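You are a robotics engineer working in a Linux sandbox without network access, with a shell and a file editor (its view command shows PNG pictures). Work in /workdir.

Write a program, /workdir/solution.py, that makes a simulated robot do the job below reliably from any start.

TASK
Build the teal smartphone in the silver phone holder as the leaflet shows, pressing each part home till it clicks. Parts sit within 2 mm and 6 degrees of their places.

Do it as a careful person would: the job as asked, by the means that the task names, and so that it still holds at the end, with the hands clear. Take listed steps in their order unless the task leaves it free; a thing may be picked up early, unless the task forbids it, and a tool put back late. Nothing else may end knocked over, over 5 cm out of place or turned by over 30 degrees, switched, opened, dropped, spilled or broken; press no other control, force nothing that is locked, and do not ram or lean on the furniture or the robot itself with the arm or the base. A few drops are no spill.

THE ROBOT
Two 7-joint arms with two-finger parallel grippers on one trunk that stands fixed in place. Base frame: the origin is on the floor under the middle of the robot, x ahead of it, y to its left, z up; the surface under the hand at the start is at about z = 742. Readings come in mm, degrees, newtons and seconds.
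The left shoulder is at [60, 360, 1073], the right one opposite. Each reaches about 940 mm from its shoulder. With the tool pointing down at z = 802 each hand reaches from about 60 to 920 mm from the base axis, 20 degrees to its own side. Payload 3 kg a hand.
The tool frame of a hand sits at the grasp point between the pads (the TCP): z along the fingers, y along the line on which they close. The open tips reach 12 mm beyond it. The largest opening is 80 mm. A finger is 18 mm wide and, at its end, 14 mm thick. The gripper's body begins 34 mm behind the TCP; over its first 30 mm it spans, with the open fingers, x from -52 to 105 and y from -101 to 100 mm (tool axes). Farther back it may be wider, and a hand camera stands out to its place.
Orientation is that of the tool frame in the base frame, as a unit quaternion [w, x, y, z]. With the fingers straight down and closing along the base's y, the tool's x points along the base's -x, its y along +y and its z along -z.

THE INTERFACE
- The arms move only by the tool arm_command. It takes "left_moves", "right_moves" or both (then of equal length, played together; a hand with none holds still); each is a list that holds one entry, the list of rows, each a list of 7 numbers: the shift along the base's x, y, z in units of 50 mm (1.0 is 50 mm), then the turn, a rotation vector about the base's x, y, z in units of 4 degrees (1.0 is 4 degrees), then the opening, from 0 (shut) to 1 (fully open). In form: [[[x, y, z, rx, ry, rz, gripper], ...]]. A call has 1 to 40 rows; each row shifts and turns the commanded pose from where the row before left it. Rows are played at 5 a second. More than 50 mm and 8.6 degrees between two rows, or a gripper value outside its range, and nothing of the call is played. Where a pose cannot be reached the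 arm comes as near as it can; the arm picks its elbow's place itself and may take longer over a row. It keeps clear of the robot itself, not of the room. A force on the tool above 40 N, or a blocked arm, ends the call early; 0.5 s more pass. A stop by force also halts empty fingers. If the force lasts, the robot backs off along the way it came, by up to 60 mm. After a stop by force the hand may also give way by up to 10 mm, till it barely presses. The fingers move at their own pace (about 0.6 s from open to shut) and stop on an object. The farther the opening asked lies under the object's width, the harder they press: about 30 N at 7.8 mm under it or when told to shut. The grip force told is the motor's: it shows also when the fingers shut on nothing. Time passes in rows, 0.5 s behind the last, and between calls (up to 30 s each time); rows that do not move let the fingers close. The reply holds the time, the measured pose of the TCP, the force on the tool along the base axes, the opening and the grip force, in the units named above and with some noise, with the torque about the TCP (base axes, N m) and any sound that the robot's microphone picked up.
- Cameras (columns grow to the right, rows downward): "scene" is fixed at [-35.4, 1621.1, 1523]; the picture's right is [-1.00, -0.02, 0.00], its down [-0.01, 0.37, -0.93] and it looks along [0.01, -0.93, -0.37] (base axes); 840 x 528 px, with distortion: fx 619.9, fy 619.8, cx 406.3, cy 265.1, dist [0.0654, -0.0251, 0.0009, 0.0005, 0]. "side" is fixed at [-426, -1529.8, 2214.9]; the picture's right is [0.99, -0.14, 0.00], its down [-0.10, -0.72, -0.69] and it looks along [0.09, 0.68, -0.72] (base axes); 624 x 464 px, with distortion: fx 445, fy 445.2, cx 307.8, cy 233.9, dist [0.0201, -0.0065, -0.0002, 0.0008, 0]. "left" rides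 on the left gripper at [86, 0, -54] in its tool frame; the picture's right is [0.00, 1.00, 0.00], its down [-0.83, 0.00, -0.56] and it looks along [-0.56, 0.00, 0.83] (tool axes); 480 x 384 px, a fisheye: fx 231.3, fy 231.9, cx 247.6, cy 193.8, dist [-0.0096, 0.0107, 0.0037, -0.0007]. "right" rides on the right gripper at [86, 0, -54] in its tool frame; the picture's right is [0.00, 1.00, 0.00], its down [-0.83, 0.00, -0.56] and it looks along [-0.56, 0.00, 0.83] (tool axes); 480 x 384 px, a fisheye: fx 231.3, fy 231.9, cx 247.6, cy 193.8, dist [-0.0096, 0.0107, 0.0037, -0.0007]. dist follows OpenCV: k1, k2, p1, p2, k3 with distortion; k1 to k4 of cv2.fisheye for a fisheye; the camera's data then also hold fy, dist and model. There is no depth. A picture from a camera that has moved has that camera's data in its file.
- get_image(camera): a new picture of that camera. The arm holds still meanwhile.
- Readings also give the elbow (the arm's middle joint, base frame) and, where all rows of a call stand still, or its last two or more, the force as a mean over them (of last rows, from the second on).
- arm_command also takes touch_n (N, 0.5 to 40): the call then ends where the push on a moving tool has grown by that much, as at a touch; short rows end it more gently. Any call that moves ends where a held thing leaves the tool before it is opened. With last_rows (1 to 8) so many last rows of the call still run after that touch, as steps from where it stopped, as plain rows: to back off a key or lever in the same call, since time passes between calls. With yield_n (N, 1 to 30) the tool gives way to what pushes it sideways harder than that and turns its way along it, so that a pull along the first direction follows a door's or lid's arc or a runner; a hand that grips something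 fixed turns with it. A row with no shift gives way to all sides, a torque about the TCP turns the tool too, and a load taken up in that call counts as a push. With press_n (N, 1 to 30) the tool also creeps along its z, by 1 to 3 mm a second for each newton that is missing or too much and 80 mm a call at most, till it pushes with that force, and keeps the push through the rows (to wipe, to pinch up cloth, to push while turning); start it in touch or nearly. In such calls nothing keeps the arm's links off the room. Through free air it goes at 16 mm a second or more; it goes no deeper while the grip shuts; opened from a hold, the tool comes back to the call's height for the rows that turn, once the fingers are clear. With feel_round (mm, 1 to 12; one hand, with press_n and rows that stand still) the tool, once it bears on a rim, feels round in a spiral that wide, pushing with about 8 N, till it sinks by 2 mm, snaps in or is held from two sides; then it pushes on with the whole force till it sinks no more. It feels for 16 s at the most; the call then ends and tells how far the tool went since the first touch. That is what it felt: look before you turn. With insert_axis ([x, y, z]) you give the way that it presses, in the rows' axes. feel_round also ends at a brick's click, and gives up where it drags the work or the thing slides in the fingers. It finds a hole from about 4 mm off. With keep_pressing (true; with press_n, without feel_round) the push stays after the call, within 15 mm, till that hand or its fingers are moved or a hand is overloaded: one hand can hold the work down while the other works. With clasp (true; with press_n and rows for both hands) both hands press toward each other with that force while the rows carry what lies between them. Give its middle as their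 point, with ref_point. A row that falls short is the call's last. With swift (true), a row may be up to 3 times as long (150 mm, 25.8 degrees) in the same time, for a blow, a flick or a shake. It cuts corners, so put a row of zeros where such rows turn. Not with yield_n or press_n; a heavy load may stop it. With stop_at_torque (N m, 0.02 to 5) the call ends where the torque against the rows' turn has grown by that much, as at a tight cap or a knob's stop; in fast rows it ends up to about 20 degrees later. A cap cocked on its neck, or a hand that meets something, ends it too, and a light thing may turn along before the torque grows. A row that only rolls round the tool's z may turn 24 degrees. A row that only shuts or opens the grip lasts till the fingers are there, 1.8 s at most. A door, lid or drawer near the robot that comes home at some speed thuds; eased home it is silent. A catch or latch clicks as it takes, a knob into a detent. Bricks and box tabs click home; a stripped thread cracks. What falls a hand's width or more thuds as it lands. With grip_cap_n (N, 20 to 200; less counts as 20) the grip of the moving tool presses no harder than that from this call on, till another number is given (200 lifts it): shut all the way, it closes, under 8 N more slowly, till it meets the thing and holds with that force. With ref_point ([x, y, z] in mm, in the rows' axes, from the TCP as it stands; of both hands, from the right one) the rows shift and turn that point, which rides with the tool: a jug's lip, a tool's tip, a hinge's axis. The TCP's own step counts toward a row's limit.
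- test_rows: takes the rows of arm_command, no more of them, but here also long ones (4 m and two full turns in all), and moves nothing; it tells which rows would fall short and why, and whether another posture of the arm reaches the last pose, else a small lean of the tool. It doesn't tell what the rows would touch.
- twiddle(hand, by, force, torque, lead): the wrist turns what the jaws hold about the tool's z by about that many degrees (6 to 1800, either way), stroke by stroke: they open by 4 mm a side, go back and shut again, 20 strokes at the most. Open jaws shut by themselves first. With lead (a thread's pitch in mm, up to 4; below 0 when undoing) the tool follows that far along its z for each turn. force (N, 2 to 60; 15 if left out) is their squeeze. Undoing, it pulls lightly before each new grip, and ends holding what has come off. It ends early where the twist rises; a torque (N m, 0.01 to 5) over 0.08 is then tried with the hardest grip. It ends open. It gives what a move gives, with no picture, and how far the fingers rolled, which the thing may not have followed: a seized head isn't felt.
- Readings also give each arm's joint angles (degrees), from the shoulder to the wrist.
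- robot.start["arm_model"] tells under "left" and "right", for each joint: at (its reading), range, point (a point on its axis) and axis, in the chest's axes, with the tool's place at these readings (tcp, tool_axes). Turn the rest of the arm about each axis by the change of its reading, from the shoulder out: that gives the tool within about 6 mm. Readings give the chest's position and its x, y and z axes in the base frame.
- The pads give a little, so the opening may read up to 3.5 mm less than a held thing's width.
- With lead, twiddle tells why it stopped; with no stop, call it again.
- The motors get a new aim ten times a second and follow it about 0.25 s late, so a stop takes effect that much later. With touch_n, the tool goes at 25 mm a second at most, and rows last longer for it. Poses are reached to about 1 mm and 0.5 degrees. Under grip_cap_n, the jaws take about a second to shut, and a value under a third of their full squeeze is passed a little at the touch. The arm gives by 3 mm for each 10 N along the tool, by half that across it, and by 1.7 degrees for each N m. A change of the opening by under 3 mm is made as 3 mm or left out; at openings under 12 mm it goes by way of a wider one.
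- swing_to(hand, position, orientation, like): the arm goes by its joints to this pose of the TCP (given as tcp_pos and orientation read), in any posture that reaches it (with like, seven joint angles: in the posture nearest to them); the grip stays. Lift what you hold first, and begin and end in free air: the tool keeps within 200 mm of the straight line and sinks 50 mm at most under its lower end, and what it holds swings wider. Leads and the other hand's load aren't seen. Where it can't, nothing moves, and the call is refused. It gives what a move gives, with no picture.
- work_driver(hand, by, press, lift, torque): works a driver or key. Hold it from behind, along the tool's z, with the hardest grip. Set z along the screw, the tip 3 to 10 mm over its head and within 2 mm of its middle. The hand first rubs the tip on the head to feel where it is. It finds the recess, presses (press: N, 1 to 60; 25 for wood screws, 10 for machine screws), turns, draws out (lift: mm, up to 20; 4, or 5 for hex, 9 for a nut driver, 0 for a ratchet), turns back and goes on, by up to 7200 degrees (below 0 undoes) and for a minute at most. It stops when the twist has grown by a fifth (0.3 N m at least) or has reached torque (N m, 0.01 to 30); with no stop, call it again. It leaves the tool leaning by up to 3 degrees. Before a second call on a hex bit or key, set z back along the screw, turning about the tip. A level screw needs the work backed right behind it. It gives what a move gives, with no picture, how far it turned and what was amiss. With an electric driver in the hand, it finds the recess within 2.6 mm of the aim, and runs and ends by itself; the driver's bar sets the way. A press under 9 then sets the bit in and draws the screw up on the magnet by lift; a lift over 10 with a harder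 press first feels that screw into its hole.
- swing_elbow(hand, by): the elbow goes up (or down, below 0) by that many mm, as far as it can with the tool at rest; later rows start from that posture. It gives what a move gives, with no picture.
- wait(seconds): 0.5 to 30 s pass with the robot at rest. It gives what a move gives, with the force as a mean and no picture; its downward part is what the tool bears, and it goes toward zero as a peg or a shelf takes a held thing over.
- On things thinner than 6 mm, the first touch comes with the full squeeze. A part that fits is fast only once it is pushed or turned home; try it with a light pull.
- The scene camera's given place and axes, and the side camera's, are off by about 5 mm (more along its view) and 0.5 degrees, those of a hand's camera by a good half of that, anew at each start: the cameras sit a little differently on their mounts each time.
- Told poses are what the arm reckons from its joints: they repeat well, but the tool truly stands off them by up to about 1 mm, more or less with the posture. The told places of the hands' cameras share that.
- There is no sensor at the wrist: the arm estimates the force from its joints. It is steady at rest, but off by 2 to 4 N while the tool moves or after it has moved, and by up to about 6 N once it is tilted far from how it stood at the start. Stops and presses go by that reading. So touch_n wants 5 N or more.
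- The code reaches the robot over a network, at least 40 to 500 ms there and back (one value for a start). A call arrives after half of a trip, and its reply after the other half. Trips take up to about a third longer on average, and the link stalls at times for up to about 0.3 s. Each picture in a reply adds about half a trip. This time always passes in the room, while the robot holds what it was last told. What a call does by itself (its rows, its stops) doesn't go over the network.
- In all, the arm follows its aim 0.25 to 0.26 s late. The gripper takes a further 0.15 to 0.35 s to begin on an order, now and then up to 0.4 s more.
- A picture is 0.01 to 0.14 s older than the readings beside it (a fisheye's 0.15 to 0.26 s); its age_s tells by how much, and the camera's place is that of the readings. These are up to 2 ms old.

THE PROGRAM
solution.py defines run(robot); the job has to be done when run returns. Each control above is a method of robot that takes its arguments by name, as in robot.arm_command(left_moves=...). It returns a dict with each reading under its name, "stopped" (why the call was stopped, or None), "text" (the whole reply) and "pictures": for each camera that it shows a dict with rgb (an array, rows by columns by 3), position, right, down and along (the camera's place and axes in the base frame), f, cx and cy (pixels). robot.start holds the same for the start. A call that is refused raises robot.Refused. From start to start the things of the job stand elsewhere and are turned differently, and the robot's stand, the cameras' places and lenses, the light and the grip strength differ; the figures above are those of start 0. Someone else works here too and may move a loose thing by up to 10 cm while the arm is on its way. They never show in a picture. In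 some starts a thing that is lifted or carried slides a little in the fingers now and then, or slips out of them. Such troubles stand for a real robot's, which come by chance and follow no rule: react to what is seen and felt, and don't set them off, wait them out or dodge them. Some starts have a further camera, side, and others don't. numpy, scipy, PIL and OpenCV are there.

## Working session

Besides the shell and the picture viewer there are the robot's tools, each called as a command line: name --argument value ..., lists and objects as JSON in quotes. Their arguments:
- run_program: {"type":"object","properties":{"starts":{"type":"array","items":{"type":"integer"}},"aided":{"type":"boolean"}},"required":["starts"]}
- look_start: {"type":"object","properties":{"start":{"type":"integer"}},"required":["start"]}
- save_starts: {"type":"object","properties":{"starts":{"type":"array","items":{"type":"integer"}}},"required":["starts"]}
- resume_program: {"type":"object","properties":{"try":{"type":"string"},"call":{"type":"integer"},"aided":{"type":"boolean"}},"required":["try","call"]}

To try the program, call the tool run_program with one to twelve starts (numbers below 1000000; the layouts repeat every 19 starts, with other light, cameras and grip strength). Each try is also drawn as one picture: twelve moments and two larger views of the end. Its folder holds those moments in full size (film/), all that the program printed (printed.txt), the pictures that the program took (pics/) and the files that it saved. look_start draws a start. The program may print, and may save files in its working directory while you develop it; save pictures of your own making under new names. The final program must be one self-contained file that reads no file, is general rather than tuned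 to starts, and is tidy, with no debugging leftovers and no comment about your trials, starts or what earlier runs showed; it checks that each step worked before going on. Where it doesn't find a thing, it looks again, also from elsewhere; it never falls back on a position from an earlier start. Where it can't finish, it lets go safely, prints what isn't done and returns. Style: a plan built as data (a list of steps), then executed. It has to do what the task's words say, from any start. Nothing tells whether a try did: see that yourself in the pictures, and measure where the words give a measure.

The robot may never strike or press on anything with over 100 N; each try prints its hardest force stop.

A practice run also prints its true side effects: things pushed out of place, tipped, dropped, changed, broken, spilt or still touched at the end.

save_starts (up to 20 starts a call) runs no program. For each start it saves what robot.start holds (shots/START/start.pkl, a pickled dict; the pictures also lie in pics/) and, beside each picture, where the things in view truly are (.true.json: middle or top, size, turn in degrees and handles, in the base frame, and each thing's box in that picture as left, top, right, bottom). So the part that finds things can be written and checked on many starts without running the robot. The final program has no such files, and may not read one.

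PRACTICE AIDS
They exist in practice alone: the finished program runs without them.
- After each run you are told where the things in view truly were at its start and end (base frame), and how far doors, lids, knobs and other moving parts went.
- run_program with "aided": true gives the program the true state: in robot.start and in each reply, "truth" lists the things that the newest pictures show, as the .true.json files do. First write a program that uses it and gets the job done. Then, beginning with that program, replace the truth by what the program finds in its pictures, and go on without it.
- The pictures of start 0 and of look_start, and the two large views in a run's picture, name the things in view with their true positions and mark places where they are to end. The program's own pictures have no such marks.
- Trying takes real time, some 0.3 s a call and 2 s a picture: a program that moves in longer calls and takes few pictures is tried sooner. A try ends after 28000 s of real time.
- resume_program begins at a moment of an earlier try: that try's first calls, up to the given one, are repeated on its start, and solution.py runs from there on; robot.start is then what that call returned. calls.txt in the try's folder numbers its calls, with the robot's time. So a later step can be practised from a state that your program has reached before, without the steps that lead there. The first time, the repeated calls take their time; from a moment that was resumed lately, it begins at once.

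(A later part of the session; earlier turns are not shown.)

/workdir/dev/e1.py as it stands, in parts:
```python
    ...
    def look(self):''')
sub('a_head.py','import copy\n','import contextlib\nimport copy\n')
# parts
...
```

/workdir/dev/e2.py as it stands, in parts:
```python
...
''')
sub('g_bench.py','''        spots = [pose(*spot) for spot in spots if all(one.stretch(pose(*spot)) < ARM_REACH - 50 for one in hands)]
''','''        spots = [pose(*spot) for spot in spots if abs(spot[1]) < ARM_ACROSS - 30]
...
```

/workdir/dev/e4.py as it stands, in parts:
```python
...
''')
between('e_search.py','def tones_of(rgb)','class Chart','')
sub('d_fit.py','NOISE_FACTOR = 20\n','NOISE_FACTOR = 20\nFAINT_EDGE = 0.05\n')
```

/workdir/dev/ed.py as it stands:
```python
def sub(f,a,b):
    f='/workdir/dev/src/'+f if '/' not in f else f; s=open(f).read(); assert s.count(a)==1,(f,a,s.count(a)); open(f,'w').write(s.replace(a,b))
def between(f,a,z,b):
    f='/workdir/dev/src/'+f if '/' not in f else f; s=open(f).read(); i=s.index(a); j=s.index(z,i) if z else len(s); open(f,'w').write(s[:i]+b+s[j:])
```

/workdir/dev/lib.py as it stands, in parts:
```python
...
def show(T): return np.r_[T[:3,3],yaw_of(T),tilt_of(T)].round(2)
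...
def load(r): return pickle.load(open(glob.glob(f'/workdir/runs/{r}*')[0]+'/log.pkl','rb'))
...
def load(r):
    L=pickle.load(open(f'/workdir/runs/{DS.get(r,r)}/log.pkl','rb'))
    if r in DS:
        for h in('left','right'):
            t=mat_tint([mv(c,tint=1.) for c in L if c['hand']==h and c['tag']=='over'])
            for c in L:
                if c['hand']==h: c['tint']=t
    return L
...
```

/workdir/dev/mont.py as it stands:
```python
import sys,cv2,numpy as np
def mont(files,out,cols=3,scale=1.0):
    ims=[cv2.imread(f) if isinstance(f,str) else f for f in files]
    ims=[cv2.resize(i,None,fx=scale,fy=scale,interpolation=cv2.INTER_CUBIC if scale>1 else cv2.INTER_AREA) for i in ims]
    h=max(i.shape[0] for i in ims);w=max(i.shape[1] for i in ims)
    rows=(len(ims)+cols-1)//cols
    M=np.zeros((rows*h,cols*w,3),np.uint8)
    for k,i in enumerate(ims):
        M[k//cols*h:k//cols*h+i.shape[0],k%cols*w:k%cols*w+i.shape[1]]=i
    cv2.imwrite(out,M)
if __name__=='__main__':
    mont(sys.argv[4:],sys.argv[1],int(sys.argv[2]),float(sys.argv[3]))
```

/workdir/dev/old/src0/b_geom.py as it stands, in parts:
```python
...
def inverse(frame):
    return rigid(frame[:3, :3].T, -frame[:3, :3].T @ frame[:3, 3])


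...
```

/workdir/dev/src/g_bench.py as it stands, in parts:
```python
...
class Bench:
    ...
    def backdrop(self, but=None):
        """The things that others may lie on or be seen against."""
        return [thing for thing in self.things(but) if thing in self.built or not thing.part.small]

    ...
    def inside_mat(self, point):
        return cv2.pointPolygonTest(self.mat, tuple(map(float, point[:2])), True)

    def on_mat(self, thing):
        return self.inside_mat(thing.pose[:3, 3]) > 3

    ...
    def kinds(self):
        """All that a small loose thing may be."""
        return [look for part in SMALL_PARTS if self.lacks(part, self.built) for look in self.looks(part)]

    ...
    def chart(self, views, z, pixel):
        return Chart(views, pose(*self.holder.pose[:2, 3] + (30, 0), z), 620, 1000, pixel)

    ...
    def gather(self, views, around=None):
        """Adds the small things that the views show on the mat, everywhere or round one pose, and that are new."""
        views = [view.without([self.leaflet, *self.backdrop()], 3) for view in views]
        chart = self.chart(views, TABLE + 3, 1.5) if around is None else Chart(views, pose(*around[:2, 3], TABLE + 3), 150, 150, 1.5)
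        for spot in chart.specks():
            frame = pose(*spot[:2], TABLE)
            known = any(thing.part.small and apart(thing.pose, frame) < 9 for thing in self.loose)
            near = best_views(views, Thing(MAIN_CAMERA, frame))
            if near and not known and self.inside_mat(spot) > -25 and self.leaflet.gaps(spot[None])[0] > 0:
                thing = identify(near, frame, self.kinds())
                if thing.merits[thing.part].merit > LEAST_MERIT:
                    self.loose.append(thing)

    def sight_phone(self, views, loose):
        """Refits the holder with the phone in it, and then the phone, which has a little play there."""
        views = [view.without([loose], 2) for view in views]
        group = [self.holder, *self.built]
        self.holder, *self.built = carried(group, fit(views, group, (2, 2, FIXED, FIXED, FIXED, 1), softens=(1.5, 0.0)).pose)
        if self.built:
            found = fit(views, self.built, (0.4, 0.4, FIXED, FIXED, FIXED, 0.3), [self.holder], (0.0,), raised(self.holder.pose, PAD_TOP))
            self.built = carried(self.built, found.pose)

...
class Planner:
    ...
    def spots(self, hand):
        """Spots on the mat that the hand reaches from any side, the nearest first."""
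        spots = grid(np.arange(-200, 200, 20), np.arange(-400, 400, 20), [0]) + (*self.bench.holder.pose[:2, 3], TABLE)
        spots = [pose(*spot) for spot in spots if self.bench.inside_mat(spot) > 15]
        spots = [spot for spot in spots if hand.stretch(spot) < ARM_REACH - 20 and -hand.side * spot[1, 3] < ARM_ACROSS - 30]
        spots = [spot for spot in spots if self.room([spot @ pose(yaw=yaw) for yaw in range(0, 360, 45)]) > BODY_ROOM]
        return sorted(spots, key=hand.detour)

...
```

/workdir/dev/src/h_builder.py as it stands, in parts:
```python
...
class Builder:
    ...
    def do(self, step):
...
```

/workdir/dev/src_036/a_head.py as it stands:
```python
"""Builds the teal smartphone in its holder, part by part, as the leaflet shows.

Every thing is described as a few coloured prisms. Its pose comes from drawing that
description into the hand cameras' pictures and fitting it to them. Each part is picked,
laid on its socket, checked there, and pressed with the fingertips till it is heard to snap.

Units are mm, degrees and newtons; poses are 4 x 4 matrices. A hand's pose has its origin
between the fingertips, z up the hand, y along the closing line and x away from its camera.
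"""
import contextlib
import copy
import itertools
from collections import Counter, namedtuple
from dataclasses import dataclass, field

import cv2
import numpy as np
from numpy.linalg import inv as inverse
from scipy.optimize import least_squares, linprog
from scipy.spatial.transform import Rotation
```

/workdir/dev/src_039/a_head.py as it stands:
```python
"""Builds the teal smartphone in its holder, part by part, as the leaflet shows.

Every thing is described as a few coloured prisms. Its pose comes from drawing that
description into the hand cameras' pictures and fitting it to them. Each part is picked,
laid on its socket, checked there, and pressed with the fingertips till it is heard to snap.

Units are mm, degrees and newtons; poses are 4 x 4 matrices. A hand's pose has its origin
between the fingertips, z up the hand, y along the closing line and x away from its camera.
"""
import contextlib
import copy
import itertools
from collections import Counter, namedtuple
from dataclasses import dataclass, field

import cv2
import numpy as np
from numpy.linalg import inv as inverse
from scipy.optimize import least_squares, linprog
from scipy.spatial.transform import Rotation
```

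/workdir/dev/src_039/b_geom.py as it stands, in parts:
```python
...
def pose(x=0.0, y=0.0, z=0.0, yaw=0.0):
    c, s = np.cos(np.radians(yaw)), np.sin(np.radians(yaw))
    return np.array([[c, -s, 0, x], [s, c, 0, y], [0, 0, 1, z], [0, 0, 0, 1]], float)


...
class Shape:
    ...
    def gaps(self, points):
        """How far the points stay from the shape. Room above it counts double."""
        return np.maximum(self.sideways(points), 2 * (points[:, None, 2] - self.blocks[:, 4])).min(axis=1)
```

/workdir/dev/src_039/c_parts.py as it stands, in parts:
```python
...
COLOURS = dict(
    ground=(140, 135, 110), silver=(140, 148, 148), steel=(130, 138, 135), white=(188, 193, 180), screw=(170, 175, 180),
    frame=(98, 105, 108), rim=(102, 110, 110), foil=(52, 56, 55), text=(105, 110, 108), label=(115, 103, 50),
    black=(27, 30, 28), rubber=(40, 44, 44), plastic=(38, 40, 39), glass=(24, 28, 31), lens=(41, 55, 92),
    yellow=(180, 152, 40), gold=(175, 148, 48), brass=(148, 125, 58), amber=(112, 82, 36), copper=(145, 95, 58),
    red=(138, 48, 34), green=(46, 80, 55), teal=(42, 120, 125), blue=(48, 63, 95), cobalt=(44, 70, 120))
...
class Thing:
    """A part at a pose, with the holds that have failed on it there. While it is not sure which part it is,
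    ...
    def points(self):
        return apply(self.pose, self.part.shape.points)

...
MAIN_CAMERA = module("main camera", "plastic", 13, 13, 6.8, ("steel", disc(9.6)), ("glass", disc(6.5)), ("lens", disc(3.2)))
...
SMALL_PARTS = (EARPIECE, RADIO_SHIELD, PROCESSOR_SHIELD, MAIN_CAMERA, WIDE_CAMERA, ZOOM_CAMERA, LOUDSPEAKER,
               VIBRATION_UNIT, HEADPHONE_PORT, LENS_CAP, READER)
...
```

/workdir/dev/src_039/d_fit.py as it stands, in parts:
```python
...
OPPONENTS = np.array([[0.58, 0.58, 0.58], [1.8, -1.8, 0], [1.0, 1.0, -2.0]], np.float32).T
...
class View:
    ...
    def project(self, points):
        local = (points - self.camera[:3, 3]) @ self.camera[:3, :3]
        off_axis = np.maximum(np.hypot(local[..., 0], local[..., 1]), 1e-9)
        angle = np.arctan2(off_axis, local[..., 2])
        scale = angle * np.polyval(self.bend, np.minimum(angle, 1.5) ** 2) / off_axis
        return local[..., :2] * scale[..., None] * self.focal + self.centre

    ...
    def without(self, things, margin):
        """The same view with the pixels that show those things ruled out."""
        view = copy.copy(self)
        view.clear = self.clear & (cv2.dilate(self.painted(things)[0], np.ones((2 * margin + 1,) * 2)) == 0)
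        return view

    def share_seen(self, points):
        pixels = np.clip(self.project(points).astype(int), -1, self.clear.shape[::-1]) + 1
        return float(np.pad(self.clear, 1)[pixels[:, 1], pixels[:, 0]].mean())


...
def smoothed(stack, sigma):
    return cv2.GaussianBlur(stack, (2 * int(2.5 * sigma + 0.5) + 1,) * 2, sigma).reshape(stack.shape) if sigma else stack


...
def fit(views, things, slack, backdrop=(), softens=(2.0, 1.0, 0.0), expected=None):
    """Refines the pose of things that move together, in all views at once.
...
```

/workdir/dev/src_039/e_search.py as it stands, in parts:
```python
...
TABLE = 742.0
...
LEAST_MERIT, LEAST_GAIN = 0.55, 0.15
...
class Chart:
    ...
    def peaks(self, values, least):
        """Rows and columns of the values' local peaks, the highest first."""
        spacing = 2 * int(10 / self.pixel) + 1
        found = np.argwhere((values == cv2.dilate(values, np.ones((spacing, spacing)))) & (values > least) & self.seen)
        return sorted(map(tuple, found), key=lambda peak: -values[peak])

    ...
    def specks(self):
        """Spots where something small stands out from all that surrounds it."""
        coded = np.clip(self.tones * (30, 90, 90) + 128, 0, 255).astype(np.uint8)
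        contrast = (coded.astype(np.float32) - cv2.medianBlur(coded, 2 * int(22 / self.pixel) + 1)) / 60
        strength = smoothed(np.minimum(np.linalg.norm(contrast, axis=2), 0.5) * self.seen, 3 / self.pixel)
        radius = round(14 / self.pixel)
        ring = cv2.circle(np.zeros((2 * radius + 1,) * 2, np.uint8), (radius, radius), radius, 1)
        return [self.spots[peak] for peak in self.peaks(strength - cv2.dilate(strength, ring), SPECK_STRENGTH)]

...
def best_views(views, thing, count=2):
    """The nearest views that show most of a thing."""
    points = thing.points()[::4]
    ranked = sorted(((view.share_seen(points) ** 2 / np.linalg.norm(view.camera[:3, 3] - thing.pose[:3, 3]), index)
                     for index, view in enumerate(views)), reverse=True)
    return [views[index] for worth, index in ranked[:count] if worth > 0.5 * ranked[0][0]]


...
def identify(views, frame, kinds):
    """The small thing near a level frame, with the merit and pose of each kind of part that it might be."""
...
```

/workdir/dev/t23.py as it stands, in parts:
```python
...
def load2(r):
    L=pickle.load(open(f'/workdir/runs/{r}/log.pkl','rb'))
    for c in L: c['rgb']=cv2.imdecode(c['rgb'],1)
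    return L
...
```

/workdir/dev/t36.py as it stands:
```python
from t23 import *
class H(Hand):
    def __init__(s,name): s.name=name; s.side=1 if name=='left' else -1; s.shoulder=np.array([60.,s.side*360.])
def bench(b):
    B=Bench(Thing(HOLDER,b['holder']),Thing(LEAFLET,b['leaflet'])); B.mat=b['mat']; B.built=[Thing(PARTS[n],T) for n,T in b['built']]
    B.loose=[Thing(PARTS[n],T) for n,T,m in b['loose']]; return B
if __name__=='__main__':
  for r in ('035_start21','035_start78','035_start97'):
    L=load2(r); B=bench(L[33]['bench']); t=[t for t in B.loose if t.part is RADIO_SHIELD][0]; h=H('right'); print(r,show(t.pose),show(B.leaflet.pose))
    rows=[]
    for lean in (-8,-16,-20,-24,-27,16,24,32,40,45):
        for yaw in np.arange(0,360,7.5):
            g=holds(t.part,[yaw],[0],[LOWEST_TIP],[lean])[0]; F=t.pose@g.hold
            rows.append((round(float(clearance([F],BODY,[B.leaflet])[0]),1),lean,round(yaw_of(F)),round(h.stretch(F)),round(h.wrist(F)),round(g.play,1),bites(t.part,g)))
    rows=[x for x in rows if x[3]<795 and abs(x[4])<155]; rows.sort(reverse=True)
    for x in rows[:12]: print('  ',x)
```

```bash
cd /workdir/runs; for d in 03[67]_* 040_* 046_*; do awk '/== back/,/== lens/' $d/events.txt | grep "back cover True.*SEAT" | head -1 | sed "s/^/$d /; s/measure//; s/back c > back cover True//" | cut -c1-170; done; awk '/== batt/,/== lens/' 046_start304/events.txt | grep "phone \["; cat ../dev/t30.py; sed -n 1,60p ../dev/lib.py
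```

```text
036_start57 122    left  [-0.22, 1.23, -0.64] ('SEAT', [-0.4, -0.4, 1.5, -0.1, 0.3], 'off 0.57') ([630.0, -80.0], 760.0, -90.0, 0)
036_start58 125    left  [-22.01, 1.23, -0.48] ('SEAT', [-1.0, -0.5, 1.8, -0.3, 0.4], 'off 1.09') ([530.0, -129.0], 760.0, -90.0, 0)
036_start60 121    left  [-11.56, 1.13, -0.54] ('SEAT', [0.2, -0.5, 2.2, -0.3, 0.5], 'off 0.57') ([529.0, -80.0], 760.0, -90.0, 0)
036_start61 117    left  [0.0, 1.25, -0.39] ('SEAT', [0.4, 0.0, 2.0, -0.1, 0.4], 'off 0.40') ([530.0, -81.0], 760.0, -90.0, 0)
036_start62 121    right  [-4.27, 1.32, -0.73] ('SEAT', [0.2, 0.1, 1.6, 0.2, 0.3], 'off 0.31') ([531.0, -180.0], 760.0, -90.0, 0)
036_start63 129    left  [0.0, 1.31, -0.38] ('SEAT', [-1.0, -0.1, 1.9, 0.1, 0.3], 'off 0.95') ([580.0, -179.0], 760.0, -90.0, 0)
036_start65 121    left  [-1.5, 1.17, -0.38] ('SEAT', [-0.5, -0.5, 1.5, 0.3, 0.4], 'off 0.73') ([580.0, -29.0], 760.0, -90.0, 0)
036_start67 117    left  [0.0, 1.17, -0.25] ('SEAT', [-1.0, 0.2, 1.8, -0.1, 0.4], 'off 0.99') ([530.0, -29.0], 760.0, -90.0, 0)
036_start69 148    left  [0.0, 1.33, -0.6] ('SEAT', [-0.5, 0.5, 1.6, 0.1, 0.2], 'off 0.75') ([581.0, -79.0], 760.0, -90.0, 0)
036_start70 115    left  [-10.55, 1.17, -0.61] ('SEAT', [0.7, -1.3, 1.5, 0.1, 0.3], 'off 1.51') ([529.0, 20.0], 760.0, -90.0, 0)
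036_start97 123    right  [0.07, 1.02, -0.59] ('SEAT', [-0.5, 0.2, 1.7, 0.2, 0.3], 'off 0.55') ([681.0, -180.0], 760.0, -90.0, 0)
037_start123 124    left  [-0.34, 1.25, -0.74] ('SEAT', [-0.8, 0.0, 1.5, -0.0, 0.1], 'off 0.83') ([680.0, 21.0], 760.0, -90.0, 0)
037_start125 122    left  [0.0, 1.17, -0.78] ('SEAT', [-0.2, -0.3, 1.5, -0.5, 0.4], 'off 0.48') ([680.0, -31.0], 760.0, -90.0, 0)
037_start128 125    left  [-12.05, 1.25, -1.06] ('SEAT', [-0.2, 0.5, 1.6, -0.4, 0.2], 'off 0.61') ([530.0, -30.0], 760.0, -90.0, 0)
037_start129 117    left  [0.0, 1.19, -0.49] ('SEAT', [-0.1, -0.0, 1.2, -0.2, 0.4], 'off 0.16') ([680.0, -80.0], 760.0, -90.0, 0)
037_start130 134    right  [0.0, 1.13, -0.32] ('SEAT', [-1.0, -0.8, 1.6, 0.2, 0.2], 'off 1.32') ([530.0, -179.0], 760.0, -90.0, 0)
037_start131 117    left  [-1.26, 1.1, -0.88] ('SEAT', [-0.8, 0.5, 1.2, -0.2, 0.2], 'off 0.95') ([630.0, -80.0], 760.0, -90.0, 0)
037_start132 125    left  [-3.34, 1.19, -0.45] ('SEAT', [0.2, 0.3, 1.6, 0.0, 0.6], 'off 0.41') ([530.0, -80.0], 760.0, -90.0, 0)
037_start135 123    right  [-19.97, 1.19, -0.67] ('SEAT', [0.2, 0.5, 1.7, 0.2, 0.3], 'off 0.57') ([680.0, -180.0], 760.0, -90.0, 0)
037_start139 121    left  [0.0, 0.84, -0.88] ('SEAT', [1.2, -1.8, 2.8, -0.1, 0.0], 'off 2.19') ([578.0, -181.0], 759.0, -90.0, 2)
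037_start143 121    left  [0.0, 1.28, -0.33] ('SEAT', [-0.6, 0.5, 1.5, -0.1, 0.1], 'off 0.75') ([531.0, -30.0], 760.0, -90.0, 0)
037_start154 129    right  [0.02, 1.13, -0.79] ('SEAT', [0.0, -0.1, 1.4, 0.5, 0.1], 'off 0.36') ([680.0, -180.0], 760.0, -90.0, 0)
037_start78 139    right  [0.15, 1.18, -0.63] ('SEAT', [0.2, 0.3, 1.7, 0.6, 0.3], 'off 0.51') ([681.0, -179.0], 760.0, -90.0, 0)
040_start152 122    left  [-2.44, 1.28, -0.6] ('SEAT', [0.0, -0.9, 1.2, -0.1, 0.1], 'off 0.94') ([630.0, -80.0], 760.0, -90.0, 0)
040_start153 139    left  [-2.57, 1.09, -0.31] ('SEAT', [-2.3, -2.2, 3.3, 0.2, 0.1], 'off 3.13') ([528.0, -128.0], 759.0, -90.0, 2)
040_start155 117    left  [-19.24, 1.26, -0.51] ('SEAT', [-0.6, 0.7, 1.3, 0.2, 0.1], 'off 0.91') ([530.0, -79.0], 760.0, -90.0, 0)
040_start156 117    left  [0.0, 1.29, -0.33] ('SEAT', [-0.7, -0.8, 1.5, 0.1, 0.3], 'off 1.08') ([530.0, -79.0], 760.0, -90.0, 0)
040_start157 131    right  [-3.96, 1.3, -0.62] ('SEAT', [0.3, 0.2, 1.6, 0.3, 0.1], 'off 0.44') ([531.0, -179.0], 760.0, -90.0, 0)
040_start159 115    left  [-8.41, 1.28, -0.63] ('SEAT', [-0.7, -0.2, 1.7, -0.2, 0.1], 'off 0.73') ([530.0, -29.0], 760.0, -90.0, 0)
040_start162 117    left  [0.0, 1.31, -0.46] ('SEAT', [-0.6, -0.0, 1.7, 0.2, 0.4], 'off 0.60') ([529.0, -30.0], 760.0, -90.0, 0)
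040_start165 125    left  [-4.44, 1.15, -0.42] ('SEAT', [-0.7, 0.8, 1.3, -0.3, 0.3], 'off 1.05') ([531.0, 20.0], 760.0, -90.0, 0)
040_start169 136    left  [-2.76, 1.28, -0.81] ('SEAT', [-0.4, -0.1, 1.3, -0.2, 0.4], 'off 0.38') ([630.0, -79.0], 760.0, -90.0, 0)
040_start173 121    right  [-3.4, 1.11, -0.36] ('SEAT', [0.5, 0.3, 1.6, 0.4, 0.4], 'off 0.67') ([680.0, -180.0], 760.0, -90.0, 0)
040_start192 133    right  [-1.36, 1.19, -0.63] ('SEAT', [0.7, 0.3, 1.7, -0.0, 0.3], 'off 0.76') ([680.0, -180.0], 760.0, -90.0, 0)
040_start211 121    right  [0.04, 1.14, -0.64] ('SEAT', [0.4, -0.0, 1.4, 0.7, 0.2], 'off 0.62') ([680.0, -180.0], 760.0, -90.0, 0)
046_start301 123    right  [-1.01, 1.21, -0.41] ('SEAT', [-0.6, 1.3, 1.5, 0.0, 0.2], 'off 1.41') ([530.0, -179.0], 760.0, -90.0, 0)
046_start302 129    left  [-1.66, 1.13, -0.67] ('SEAT', [-0.4, -0.3, 1.3, -0.3, 0.0], 'off 0.54') ([630.0, -80.0], 760.0, -90.0, 0)
046_start303 129    left  [0.13, 1.25, -1.23] ('SEAT', [-0.4, -0.1, 1.3, -0.6, 0.1], 'off 0.53') ([530.0, -79.0], 760.0, -90.0, 0)
046_start304 119    left  [-2.19, 1.01, -1.29] ('SEAT', [1.4, -1.6, 1.9, -0.4, 0.3], 'off 2.13') ([629.0, -80.0], 760.0, -90.0, 0)
046_start305 130    left  [-2.25, 1.3, -0.5] ('SEAT', [-0.6, 0.0, 1.9, -0.4, 0.2], 'off 0.67') ([531.0, -130.0], 760.0, -90.0, 0)
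046_start306 125    right  [0.04, 1.1, -0.33] ('SEAT', [0.4, 0.4, 1.5, -0.0, 0.2], 'off 0.60') ([680.0, -180.0], 760.0, -90.0, 0)
046_start307 121    left  [-0.71, 1.15, -0.38] ('SEAT', [-0.7, -0.7, 1.5, -0.3, 0.4], 'off 1.01') ([530.0, -80.0], 760.0, -90.0, 0)
046_start308 117    left  [0.0, 1.35, -0.5] ('SEAT', [-0.1, 0.1, 1.3, -0.2, 0.2], 'off 0.17') ([530.0, -79.0], 760.0, -90.0, 0)
046_start309 136    right  [-4.21, 1.27, -0.37] ('SEAT', [0.7, -0.1, 1.5, 0.7, 0.1], 'off 0.81') ([530.0, -180.0], 760.0, -90.0, 0)
046_start310 129    right  [0.28, 1.2, -0.76] ('SEAT', [0.4, -0.4, 1.4, 0.3, 0.4], 'off 0.59') ([580.0, -179.0], 760.0, -90.0, 0)
046_start311 115    left  [-11.15, 1.24, -0.52] ('SEAT', [-0.9, -0.2, 1.5, -0.4, 0.4], 'off 0.91') ([530.0, -29.0], 760.0, -90.0, 0)
046_start312 129    left  [0.0, 1.22, -0.2] ('SEAT', [-0.5, -0.0, 1.2, -0.2, 0.2], 'off 0.52') ([580.0, -30.0], 760.0, -90.0, 0)
111    phone [0.39 0.2  0.19] [ 0.39 -0.05  0.05]
113    phone [ 0.15  0.09 -0.07] [ 0.32 -0.24 -0.03]
117    phone [-0.38  0.29  0.05] [ 0.12 -0.2   0.16]
119    phone [ 0.43 -0.05 -0.01] [1.29 0.72 0.29]
121    phone [-0.97 -1.04 -0.58] [0.86 0.93 0.7 ]
123    phone [1.12 1.19 0.56] [0.84 0.76 0.31]
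125    phone [-0.7  -1.11 -0.34] [0.49 0.74 0.51]
127    phone [0.59 0.92 0.32] [0.6  0.66 0.34]
129    phone [-0.58 -0.83 -0.18] [0.34 0.6  0.47]
131    phone [0.49 1.06 0.26] [1.28 0.62 0.26]
133    phone [-1.01 -1.03 -0.5 ] [1.07 0.87 0.64]
135    phone [1.1  0.86 0.48] [1.68 0.93 0.11]
137    phone [-0.82 -1.1  -0.67] [1.2  1.13 0.65]
139    phone [0.86 1.06 0.62] [ 0.73  1.23 -0.22]
from t23 import *
# t30.py RUN k...: montage of logged pictures; RUN:k picks another run
r=sys.argv[1]; Ls={}; ims=[]
for a in sys.argv[2:]:
    if ':' in a: r,a=a.split(':')
    k=int(a); L=Ls.setdefault(r,None) or load2(r); Ls[r]=L
    c=L[k]; im=c['rgb'][:,:,::-1].copy()
    ims.append(label(cv2.resize(im[110:320,130:360],None,fx=2,fy=2,interpolation=cv2.INTER_CUBIC),'%s %d %s'%(r,k,c['hand'])))
    print(k,show(c['H']))
while len(ims)%3: ims.append(0*ims[0])
cv2.imwrite('/workdir/v/a.png',np.vstack([np.hstack(ims[i:i+3]) for i in range(0,len(ims),3)]))
import os; os.environ['OMP_NUM_THREADS']='1'; os.environ['OPENBLAS_NUM_THREADS']='1'
import pickle,time,sys,glob
for f in sorted(glob.glob('/workdir/dev/src/*.py')): exec(compile(open(f).read(),f,'exec'))
cv2.setNumThreads(1)
from mont import mont
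np.set_printoptions(suppress=True,linewidth=170)
def told(c):
    U,_,V=np.linalg.svd(np.array([c['right'],c['down'],c['along']]).T); return rigid(U@V,c['position'])
def mkv(c,X=np.eye(4),tint=1.):
    H=rigid(c['tcp'][1]@np.diag([-1.,1,-1]),c['tcp'][0])@pose(z=-12.5)
    return View(c,H,c['w'],X,tint)
def overlay(v,things,z=4,margin=12,backdrop=()):
    px=v.project(np.concatenate([t.points() for t in things])); lo=np.maximum(px.min(0).astype(int)-margin,0); hi=np.minimum(px.max(0).astype(int)+margin,(480,384))
    im=v.rgb[lo[1]:hi[1],lo[0]:hi[0]].copy(); im[~v.clear[lo[1]:hi[1],lo[0]:hi[0]]]*=.6
    im=cv2.resize(im,None,fx=z,fy=z,interpolation=cv2.INTER_CUBIC); im=(np.clip(im/255,0,1)**.7*290).clip(0,255).astype(np.uint8)[:,:,::-1].copy()
    cv,_=paint(things,backdrop,np.array(im.shape[1::-1]),lambda p:(v.project(p)-lo+.5)*z-.5,v.camera[:3,3])
    e=(cv!=np.roll(cv,1,0))|(cv!=np.roll(cv,1,1)); im[e]=im[e]*.4+np.array([0,0,255])*.6
    return im
def show(T): return np.r_[T[:3,3],yaw_of(T),tilt_of(T)].round(2)
def label(im,s): cv2.putText(im,s,(3,14),0,.45,(0,255,255),1); return im
def mv(c,X=None,tint=None): return View(c,c['H'],c['w'],c['X'] if X is None else X,c['tint'] if tint is None else tint)
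def load(r): return pickle.load(open(glob.glob(f'/workdir/runs/{r}*')[0]+'/log.pkl','rb'))
DS={2:'015_start2',6:'015_start6',**{s:f'016_start{s}' for s in(1,3,5,8,9,11,12,14,15,17)}}
def load(r):
    L=pickle.load(open(f'/workdir/runs/{DS.get(r,r)}/log.pkl','rb'))
    if r in DS:
        for h in('left','right'):
            t=mat_tint([mv(c,tint=1.) for c in L if c['hand']==h and c['tag']=='over'])
            for c in L:
                if c['hand']==h: c['tint']=t
    return L
PARTS={p.name:p for p in [s.part for s in build_plan()]+[REST,HOLDER]}; PARTS['slim battery']=BATTERY
def tthing(t):
    p=PARTS.get(t['name'])
    return p and Thing(p,pose(*t['centre'][:2],t['foot_top_z'][0],t['yaw']))
HP={2:(680,-180),6:(580,-180),1:(530,-130),3:(530,-80),5:(530,-180),8:(580,-30),9:(680,20),11:(680,-30),12:(580,-80),14:(530,-30),15:(680,-80),17:(630,-80)}
def holder(s): return Thing(HOLDER,pose(HP[s][0]+.4,HP[s][1],742,-90))
```

```bash
cd /workdir/dev; cat > t43.py <<'E'
from t36 import *
def views_of(L,ks): return [mv(L[k]) for k in ks]
r,x,y=sys.argv[1],float(sys.argv[2]),float(sys.argv[3]); L=load2(r)
ks=[k for k,c in enumerate(L) if 'survey' in c['tag']][:15]; B=bench(L[ks[-1]+1]['bench']); B.loose=[t for t in B.loose if not t.part.small]
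V=[v.without([B.leaflet],4).without([B.leaflet,*B.backdrop()],3) for v in views_of(L,ks)]
ch=B.chart(V,TABLE+3,1.5); print('inside',B.inside_mat(np.array([x,y])),[ (s[:2].round().tolist()) for s in ch.specks() if np.hypot(s[0]-x,s[1]-y)<60])
rgb=np.clip((np.add(COLOURS['ground'],20)*np.exp(ch.tones@inverse(OPPONENTS))-20)*ch.seen[...,None],0,255).astype(np.uint8)[:,:,::-1].copy()
i=np.unravel_index(np.linalg.norm(ch.spots[...,:2]-(x,y),axis=2).argmin(),ch.seen.shape); cv2.circle(rgb,(int(i[1]),int(i[0])),14,(0,0,255),1)
for s in ch.specks():
    j=np.unravel_index(np.linalg.norm(ch.spots[...,:2]-s[:2],axis=2).argmin(),ch.seen.shape); cv2.circle(rgb,(int(j[1]),int(j[0])),10,(0,255,0),1)
near=best_views(V,Thing(MAIN_CAMERA,pose(x,y,TABLE))); ims=[]
for v in near:
    im=v.rgb.clip(0,255).astype(np.uint8)[:,:,::-1].copy(); im[~v.clear]//=2; p=v.project(np.array([x,y,TABLE])); cv2.circle(im,tuple(p.astype(int).tolist()),22,(0,0,255),1); ims.append(im); print(show(v.hand),p)
if near:
    t=identify(near,pose(x,y,TABLE),B.kinds()); print(t.part.name,show(t.pose),{p.name[:6]:round(m.merit,2) for p,m in t.merits.items()})
while len(ims)<2: ims.append(np.zeros((384,480,3),np.uint8))
col=np.vstack(ims); rgb=cv2.resize(rgb,None,fx=768/len(rgb),fy=768/len(rgb))
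cv2.imwrite('/workdir/v/%s.png'%sys.argv[4],np.hstack([rgb,col]))
E
python t43.py 046_start308 328 -445 a; python t43.py 046_start309 325 -223 b
```

```text
inside -10.153411865234375 [[342.0, -491.0], [329.0, -445.0]]
[ 400.35 -439.32  887.1     0.11    0.26] [243.71976305  65.62328968]
[ 400.5  -259.78  887.5    -0.11    0.11] [75.31403739 89.66917187]
lens cap [ 328.53 -444.33  742.    -14.      0.  ] {'earpie': np.float64(0.29), 'radio ': np.float64(0.2), 'proces': np.float64(0.11), 'main c': np.float64(0.31), 'wide c': np.float64(0.03), 'zoom c': np.float64(-0.11), 'loudsp': np.float64(0.23), 'vibrat': np.float64(0.28), 'headph': np.float64(0.04), 'lens c': np.float64(0.51), 'finger': np.float64(0.26)}
inside -9.954010009765625 [[374.0, -222.0], [346.0, -185.0], [305.0, -278.0]]
[ 400.08 -179.55  887.      0.      0.26] [194.81644062  70.61743909]
[ 400.38 -359.45  886.8     0.      0.26] [383.75960641  83.19317487]
processor shield [ 324.31 -224.53  742.     81.79    0.  ] {'earpie': np.float64(0.16), 'radio ': np.float64(0.23), 'proces': np.float64(0.56), 'main c': np.float64(-0.01), 'wide c': np.float64(0.21), 'zoom c': np.float64(-0.11), 'loudsp': np.float64(0.05), 'vibrat': np.float64(0.12), 'headph': np.float64(0.17), 'lens c': np.float64(0.09), 'finger': np.float64(0.23)}
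```

View /workdir/v/a.png

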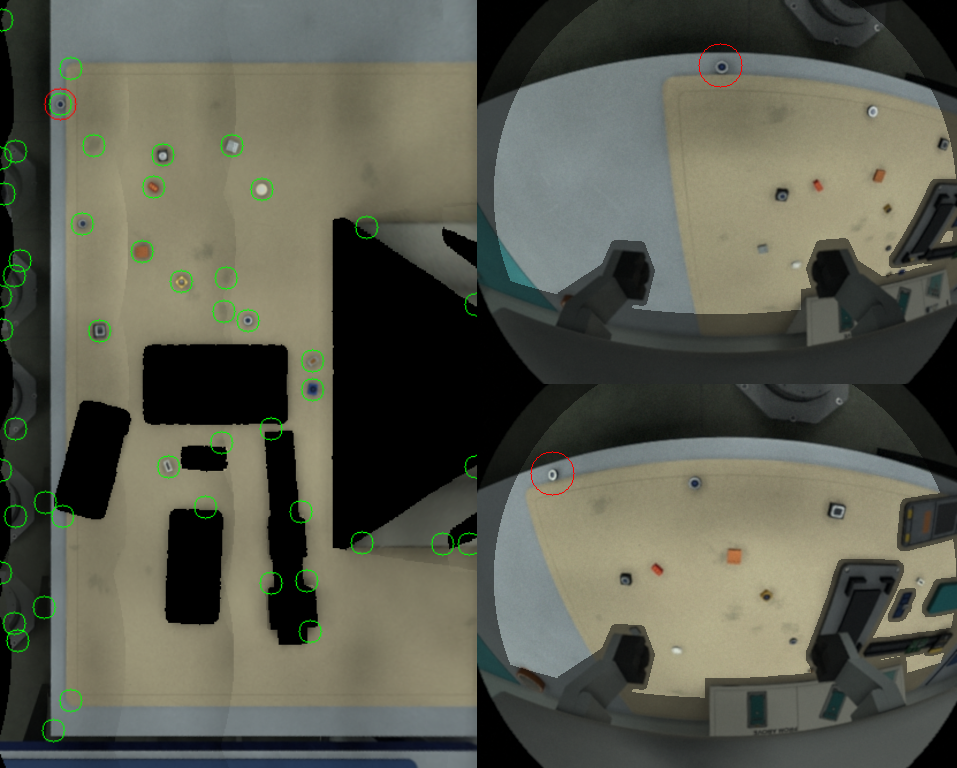

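View /workdir/v/b.png

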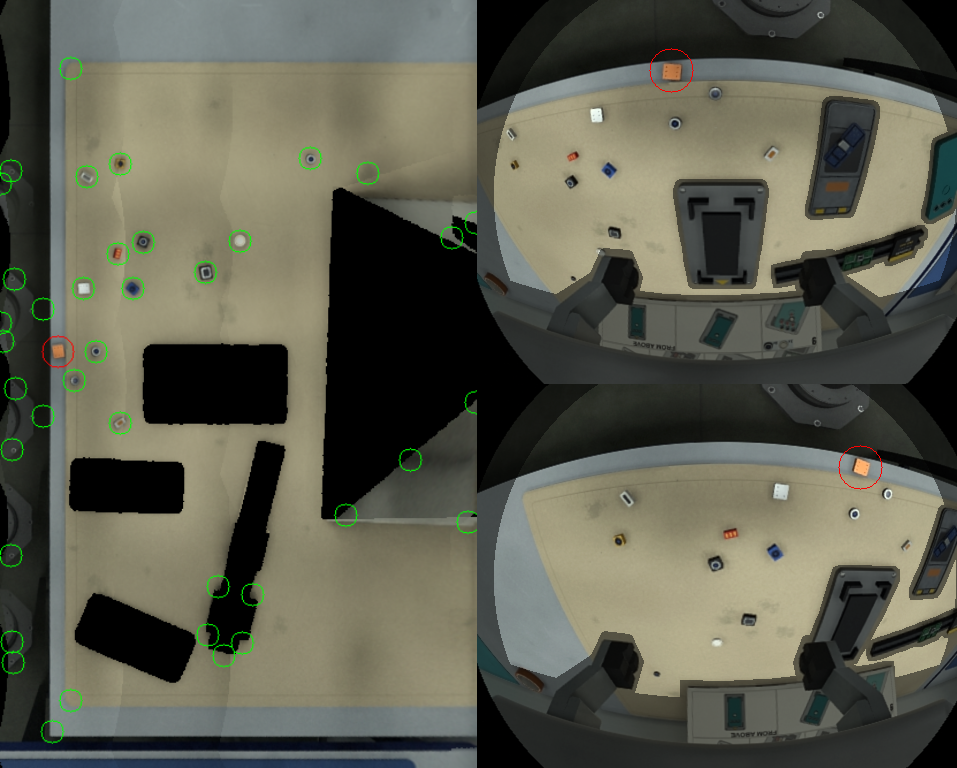

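```bash
cd /workdir/dev; cat > t44.py <<'E'
from t36 import *
from scipy.ndimage import median_filter
def new(self):
    size = 2 * int(22 / self.pixel) + 1
    scaled = self.tones * np.float32([0.5, 1.5, 1.5])
    contrast = np.min([np.linalg.norm(scaled - median_filter(scaled, window), axis=2) for window in ((size, 1, 1), (1, size, 1))], axis=0)
    strength = smoothed(np.minimum(contrast, 0.5) * self.seen, 3 / self.pixel)
    radius = round(14 / self.pixel)
    ring = cv2.circle(np.zeros((2 * radius + 1,) * 2, np.uint8), (radius, radius), radius, 1)
    v=strength - cv2.dilate(strength, ring)
    return [(self.spots[peak],v[peak]) for peak in self.peaks(v, 0.02)]
def old(self):
    coded = np.clip(self.tones * (30, 90, 90) + 128, 0, 255).astype(np.uint8)
    contrast = (coded.astype(np.float32) - cv2.medianBlur(coded, 2 * int(22 / self.pixel) + 1)) / 60
    strength = smoothed(np.minimum(np.linalg.norm(contrast, axis=2), 0.5) * self.seen, 3 / self.pixel)
    radius = round(14 / self.pixel)
    ring = cv2.circle(np.zeros((2 * radius + 1,) * 2, np.uint8), (radius, radius), radius, 1)
    v=strength - cv2.dilate(strength, ring)
    return [(self.spots[peak],v[peak]) for peak in self.peaks(v, 0.02)]
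names=[p.name for p in SMALL_PARTS]; out=[]
for d in sorted(glob.glob('/workdir/runs/03[67]_*')+glob.glob('/workdir/runs/04[06]_*'))[int(sys.argv[1])::2]:
    r=d.split('/')[-1]; L=pickle.load(open(d+'/log.pkl','rb'))
    ks=[k for k,c in enumerate(L) if 'survey' in c['tag']][:15]
    for k in ks: L[k]['rgb']=cv2.imdecode(L[k]['rgb'],1)
    B=bench(L[ks[-1]+1]['bench']); B.loose=[t for t in B.loose if not t.part.small]
    V=[mv(L[k]).without([B.leaflet],4).without([B.leaflet,*B.backdrop()],3) for k in ks]; ch=B.chart(V,TABLE+3,1.5)
    T={}
    for k in ks:
        for t in L[k]['truth']:
            if t['name'] in names: T[(t['name'],round(t['centre'][0]/8),round(t['centre'][1]/8))]=t
    res=[]
    for f in (old,new):
        t0=time.time(); S=[(s,v) for s,v in f(ch) if B.inside_mat(s)>-25 and B.leaflet.gaps(s[None])[0]>0]; dt=time.time()-t0
        tv=[max([v for s,v in S if np.hypot(*(s[:2]-t['centre'][:2]))<7],default=0) for t in T.values()]
        fv=[v for s,v in S if all(np.hypot(*(s[:2]-t['centre'][:2]))>=7 for t in T.values())]
        res.append((tv,fv,dt))
    for t,a,b in zip(T.values(),res[0][0],res[1][0]):
        if min(a,b)<0.08: print(r,t['name'],t['centre'],'in %.0f old %.3f new %.3f'%(B.inside_mat(np.array(t['centre'])),a,b))
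    out.append([(np.array(x[1])>0.045).sum() for x in res]+[res[1][2],len(T)])
print(np.mean(out,0))
E
(python t44.py 0 > /tmp/o0 &  python t44.py 1 > /tmp/o1; wait); cat /tmp/o0 /tmp/o1
```

```text
036_start62 processor shield [325.0, -223.0, 742.0] in -12 old 0.049 new 0.322
040_start157 processor shield [325.0, -223.0, 742.0] in -11 old 0.049 new 0.300
040_start169 lens cap [431.0, -285.0, 743.0] in -6 old 0.060 new 0.268
046_start309 processor shield [325.0, -223.0, 742.0] in -10 old 0.039 new 0.322
[ 9.58333333  6.5         0.63867543 12.66666667]
036_start67 headphone port [330.0, -300.0, 744.0] in -8 old 0.068 new 0.399
037_start143 headphone port [330.0, -300.0, 744.0] in -9 old 0.060 new 0.367
[ 9.58333333  6.58333333  0.65761365 12.54166667]
```

```bash
cd /workdir/dev; python - <<'E'
from ed import *
between('e_search.py','''        """Spots where something small stands out''','''        radius = round(14''','''        """Spots where something small stands out from all that surrounds it, and from edges along rows or columns."""
        tones, span = self.tones * np.float32([0.5, 1.5, 1.5]), 2 * int(22 / self.pixel) + 1
        contrasts = [np.linalg.norm(tones - median_filter(tones, line), axis=2) for line in ((span, 1, 1), (1, span, 1))]
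        strength = smoothed(np.minimum(np.minimum(*contrasts), 0.5) * self.seen, 3 / self.pixel)
''')
sub('a_head.py','from scipy.optimize','from scipy.ndimage import median_filter\nfrom scipy.optimize')
sub('g_bench.py','''        """Adds the small things that the views show on the mat, everywhere or round one pose, and that are new."""
''','''        """Adds the small things that the views show on the mat, everywhere or round one pose, and that are new.
        At the mat's rim, its edge and the table's leave much of a picture unexplained, so less merit will do."""
''')
sub('g_bench.py','''                if thing.merits[thing.part].merit > LEAST_MERIT:
''','''                if thing.merits[thing.part].merit > LEAST_MERIT * (1 if self.on_mat(thing) else 0.6):
''')
sub('g_bench.py','''        """Refits the holder with the phone in it, and then the phone, which has a little play there."""''','''        """Refits the holder with the phone in it, and then the phone, which has a little play there, unless it is hidden."""''')
sub('g_bench.py','''        if self.built:
            found = fit(views, self.built''','''        if self.built and max(view.share_seen(self.built[0].points()) for view in views) > 0.3:
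            found = fit(views, self.built''')
E
sed -n '/def specks/,/def mat/p' src/e_search.py
cat > t45.py <<'E'
from t36 import *
names=[p.name for p in SMALL_PARTS]; low=[]
for d in sorted(glob.glob('/workdir/runs/03[67]_*')+glob.glob('/workdir/runs/04[06]_*'))[int(sys.argv[1])::2]:
    r=d.split('/')[-1]; L=pickle.load(open(d+'/log.pkl','rb'))
    ks=[k for k,c in enumerate(L) if 'survey' in c['tag']][:15]
    for k in ks: L[k]['rgb']=cv2.imdecode(L[k]['rgb'],1)
    B=bench(L[ks[-1]+1]['bench']); B.loose=[t for t in B.loose if not t.part.small]
    B.gather([mv(L[k]).without([B.leaflet],4) for k in ks]); F=[t for t in B.loose if t.part.small]
    T={}
    for k in ks:
        for t in L[k]['truth']:
            if t['name'] in names: T[(t['name'],round(t['centre'][0]/8),round(t['centre'][1]/8))]=t
    for t in T.values():
        f=[f for f in F if np.hypot(*(f.pose[:2,3]-t['centre'][:2]))<7]
        if not f: print(r,'MISSED',t['name'],t['centre'])
        elif f[0].part.name!=t['name'] or f[0].merits[f[0].part].merit<.7: print(r,t['name'],t['centre'],'as',f[0].part.name,'%.2f'%f[0].merits[f[0].part].merit)
    for f in F:
        if all(np.hypot(*(f.pose[:2,3]-t['centre'][:2]))>=7 for t in T.values()): print(r,'extra',f.part.name,f.pose[:2,3].round(),'in %.0f'%B.inside_mat(f.pose[:3,3]),'%.2f'%f.merits[f.part].merit)
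E
(python t45.py 0 > /tmp/o0 &  python t45.py 1 > /tmp/o1; wait); cat /tmp/o0 /tmp/o1
```

```text
    def specks(self):
        """Spots where something small stands out from all that surrounds it, and from edges along rows or columns."""
        tones, span = self.tones * np.float32([0.5, 1.5, 1.5]), 2 * int(22 / self.pixel) + 1
        contrasts = [np.linalg.norm(tones - median_filter(tones, line), axis=2) for line in ((span, 1, 1), (1, span, 1))]
        strength = smoothed(np.minimum(np.minimum(*contrasts), 0.5) * self.seen, 3 / self.pixel)
        radius = round(14 / self.pixel)
        ring = cv2.circle(np.zeros((2 * radius + 1,) * 2, np.uint8), (radius, radius), radius, 1)
        return [self.spots[peak] for peak in self.peaks(strength - cv2.dilate(strength, ring), SPECK_STRENGTH)]

    def mat(self):
Still running in the background as job /tmp/bash_jobs.1000/87856c05b0e1 (pid 11852).
```

```bash
cat /tmp/o0 /tmp/o1
```

```text
036_start62 processor shield [325.0, -223.0, 742.0] as processor shield 0.69
036_start62 extra fingerprint reader [ 562. -366.] in 225 1.61
036_start69 extra earpiece [365. 322.] in -23 0.37
036_start78 vibration unit [589.0, -60.0, 744.0] as earpiece 1.25
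037_start123 extra fingerprint reader [ 633. -177.] in 145 1.73
037_start132 extra lens cap [ 550. -418.] in 78 1.56
040_start152 lens cap [556.0, -383.0, 744.0] as lens cap 0.65
040_start157 processor shield [325.0, -223.0, 742.0] as processor shield 0.66
040_start169 vibration unit [680.0, -157.0, 744.0] as earpiece 1.16
040_start169 extra fingerprint reader [ 507. -337.] in 70 1.63
046_start303 extra lens cap [ 552. -418.] in 77 1.39
046_start305 extra lens cap [ 518. -240.] in 180 1.17
046_start305 extra fingerprint reader [659.  39.] in 209 1.64
046_start305 extra fingerprint reader [877.  75.] in -9 0.46
046_start309 processor shield [325.0, -223.0, 742.0] as processor shield 0.57
046_start311 extra fingerprint reader [ 403. -238.] in 67 1.56
046_start311 extra earpiece [313. 369.] in -24 0.43
036_start61 extra lens cap [ 327. -445.] in -10 0.61
036_start70 extra fingerprint reader [448. -83.] in 110 1.67
036_start70 extra earpiece [314. 418.] in -23 0.43
037_start125 vibration unit [623.0, -278.0, 744.0] as earpiece 0.99
037_start125 extra lens cap [ 517. -211.] in 30 1.03
037_start129 extra lens cap [ 547. -247.] in 62 1.32
037_start131 extra fingerprint reader [ 508. -337.] in 70 1.28
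037_start143 lens cap [357.0, -126.0, 744.0] as lens cap 0.68
037_start143 lens cap [487.0, -309.0, 744.0] as lens cap 0.69
040_start156 extra lens cap [ 329. -444.] in -9 0.51
040_start159 extra fingerprint reader [ 402. -238.] in 66 1.56
040_start159 extra earpiece [312. 373.] in -24 0.34
040_start165 extra fingerprint reader [446. -82.] in 110 1.33
046_start302 extra fingerprint reader [ 509. -339.] in 71 0.71
046_start302 extra lens cap [ 431. -286.] in -7 0.83
046_start304 lens cap [688.0, -3.0, 744.0] as main camera 0.99
046_start308 extra lens cap [ 329. -444.] in -10 0.50
046_start312 lens cap [542.0, 50.0, 744.0] as main camera 0.77
046_start312 extra earpiece [363. 370.] in -23 0.36
```

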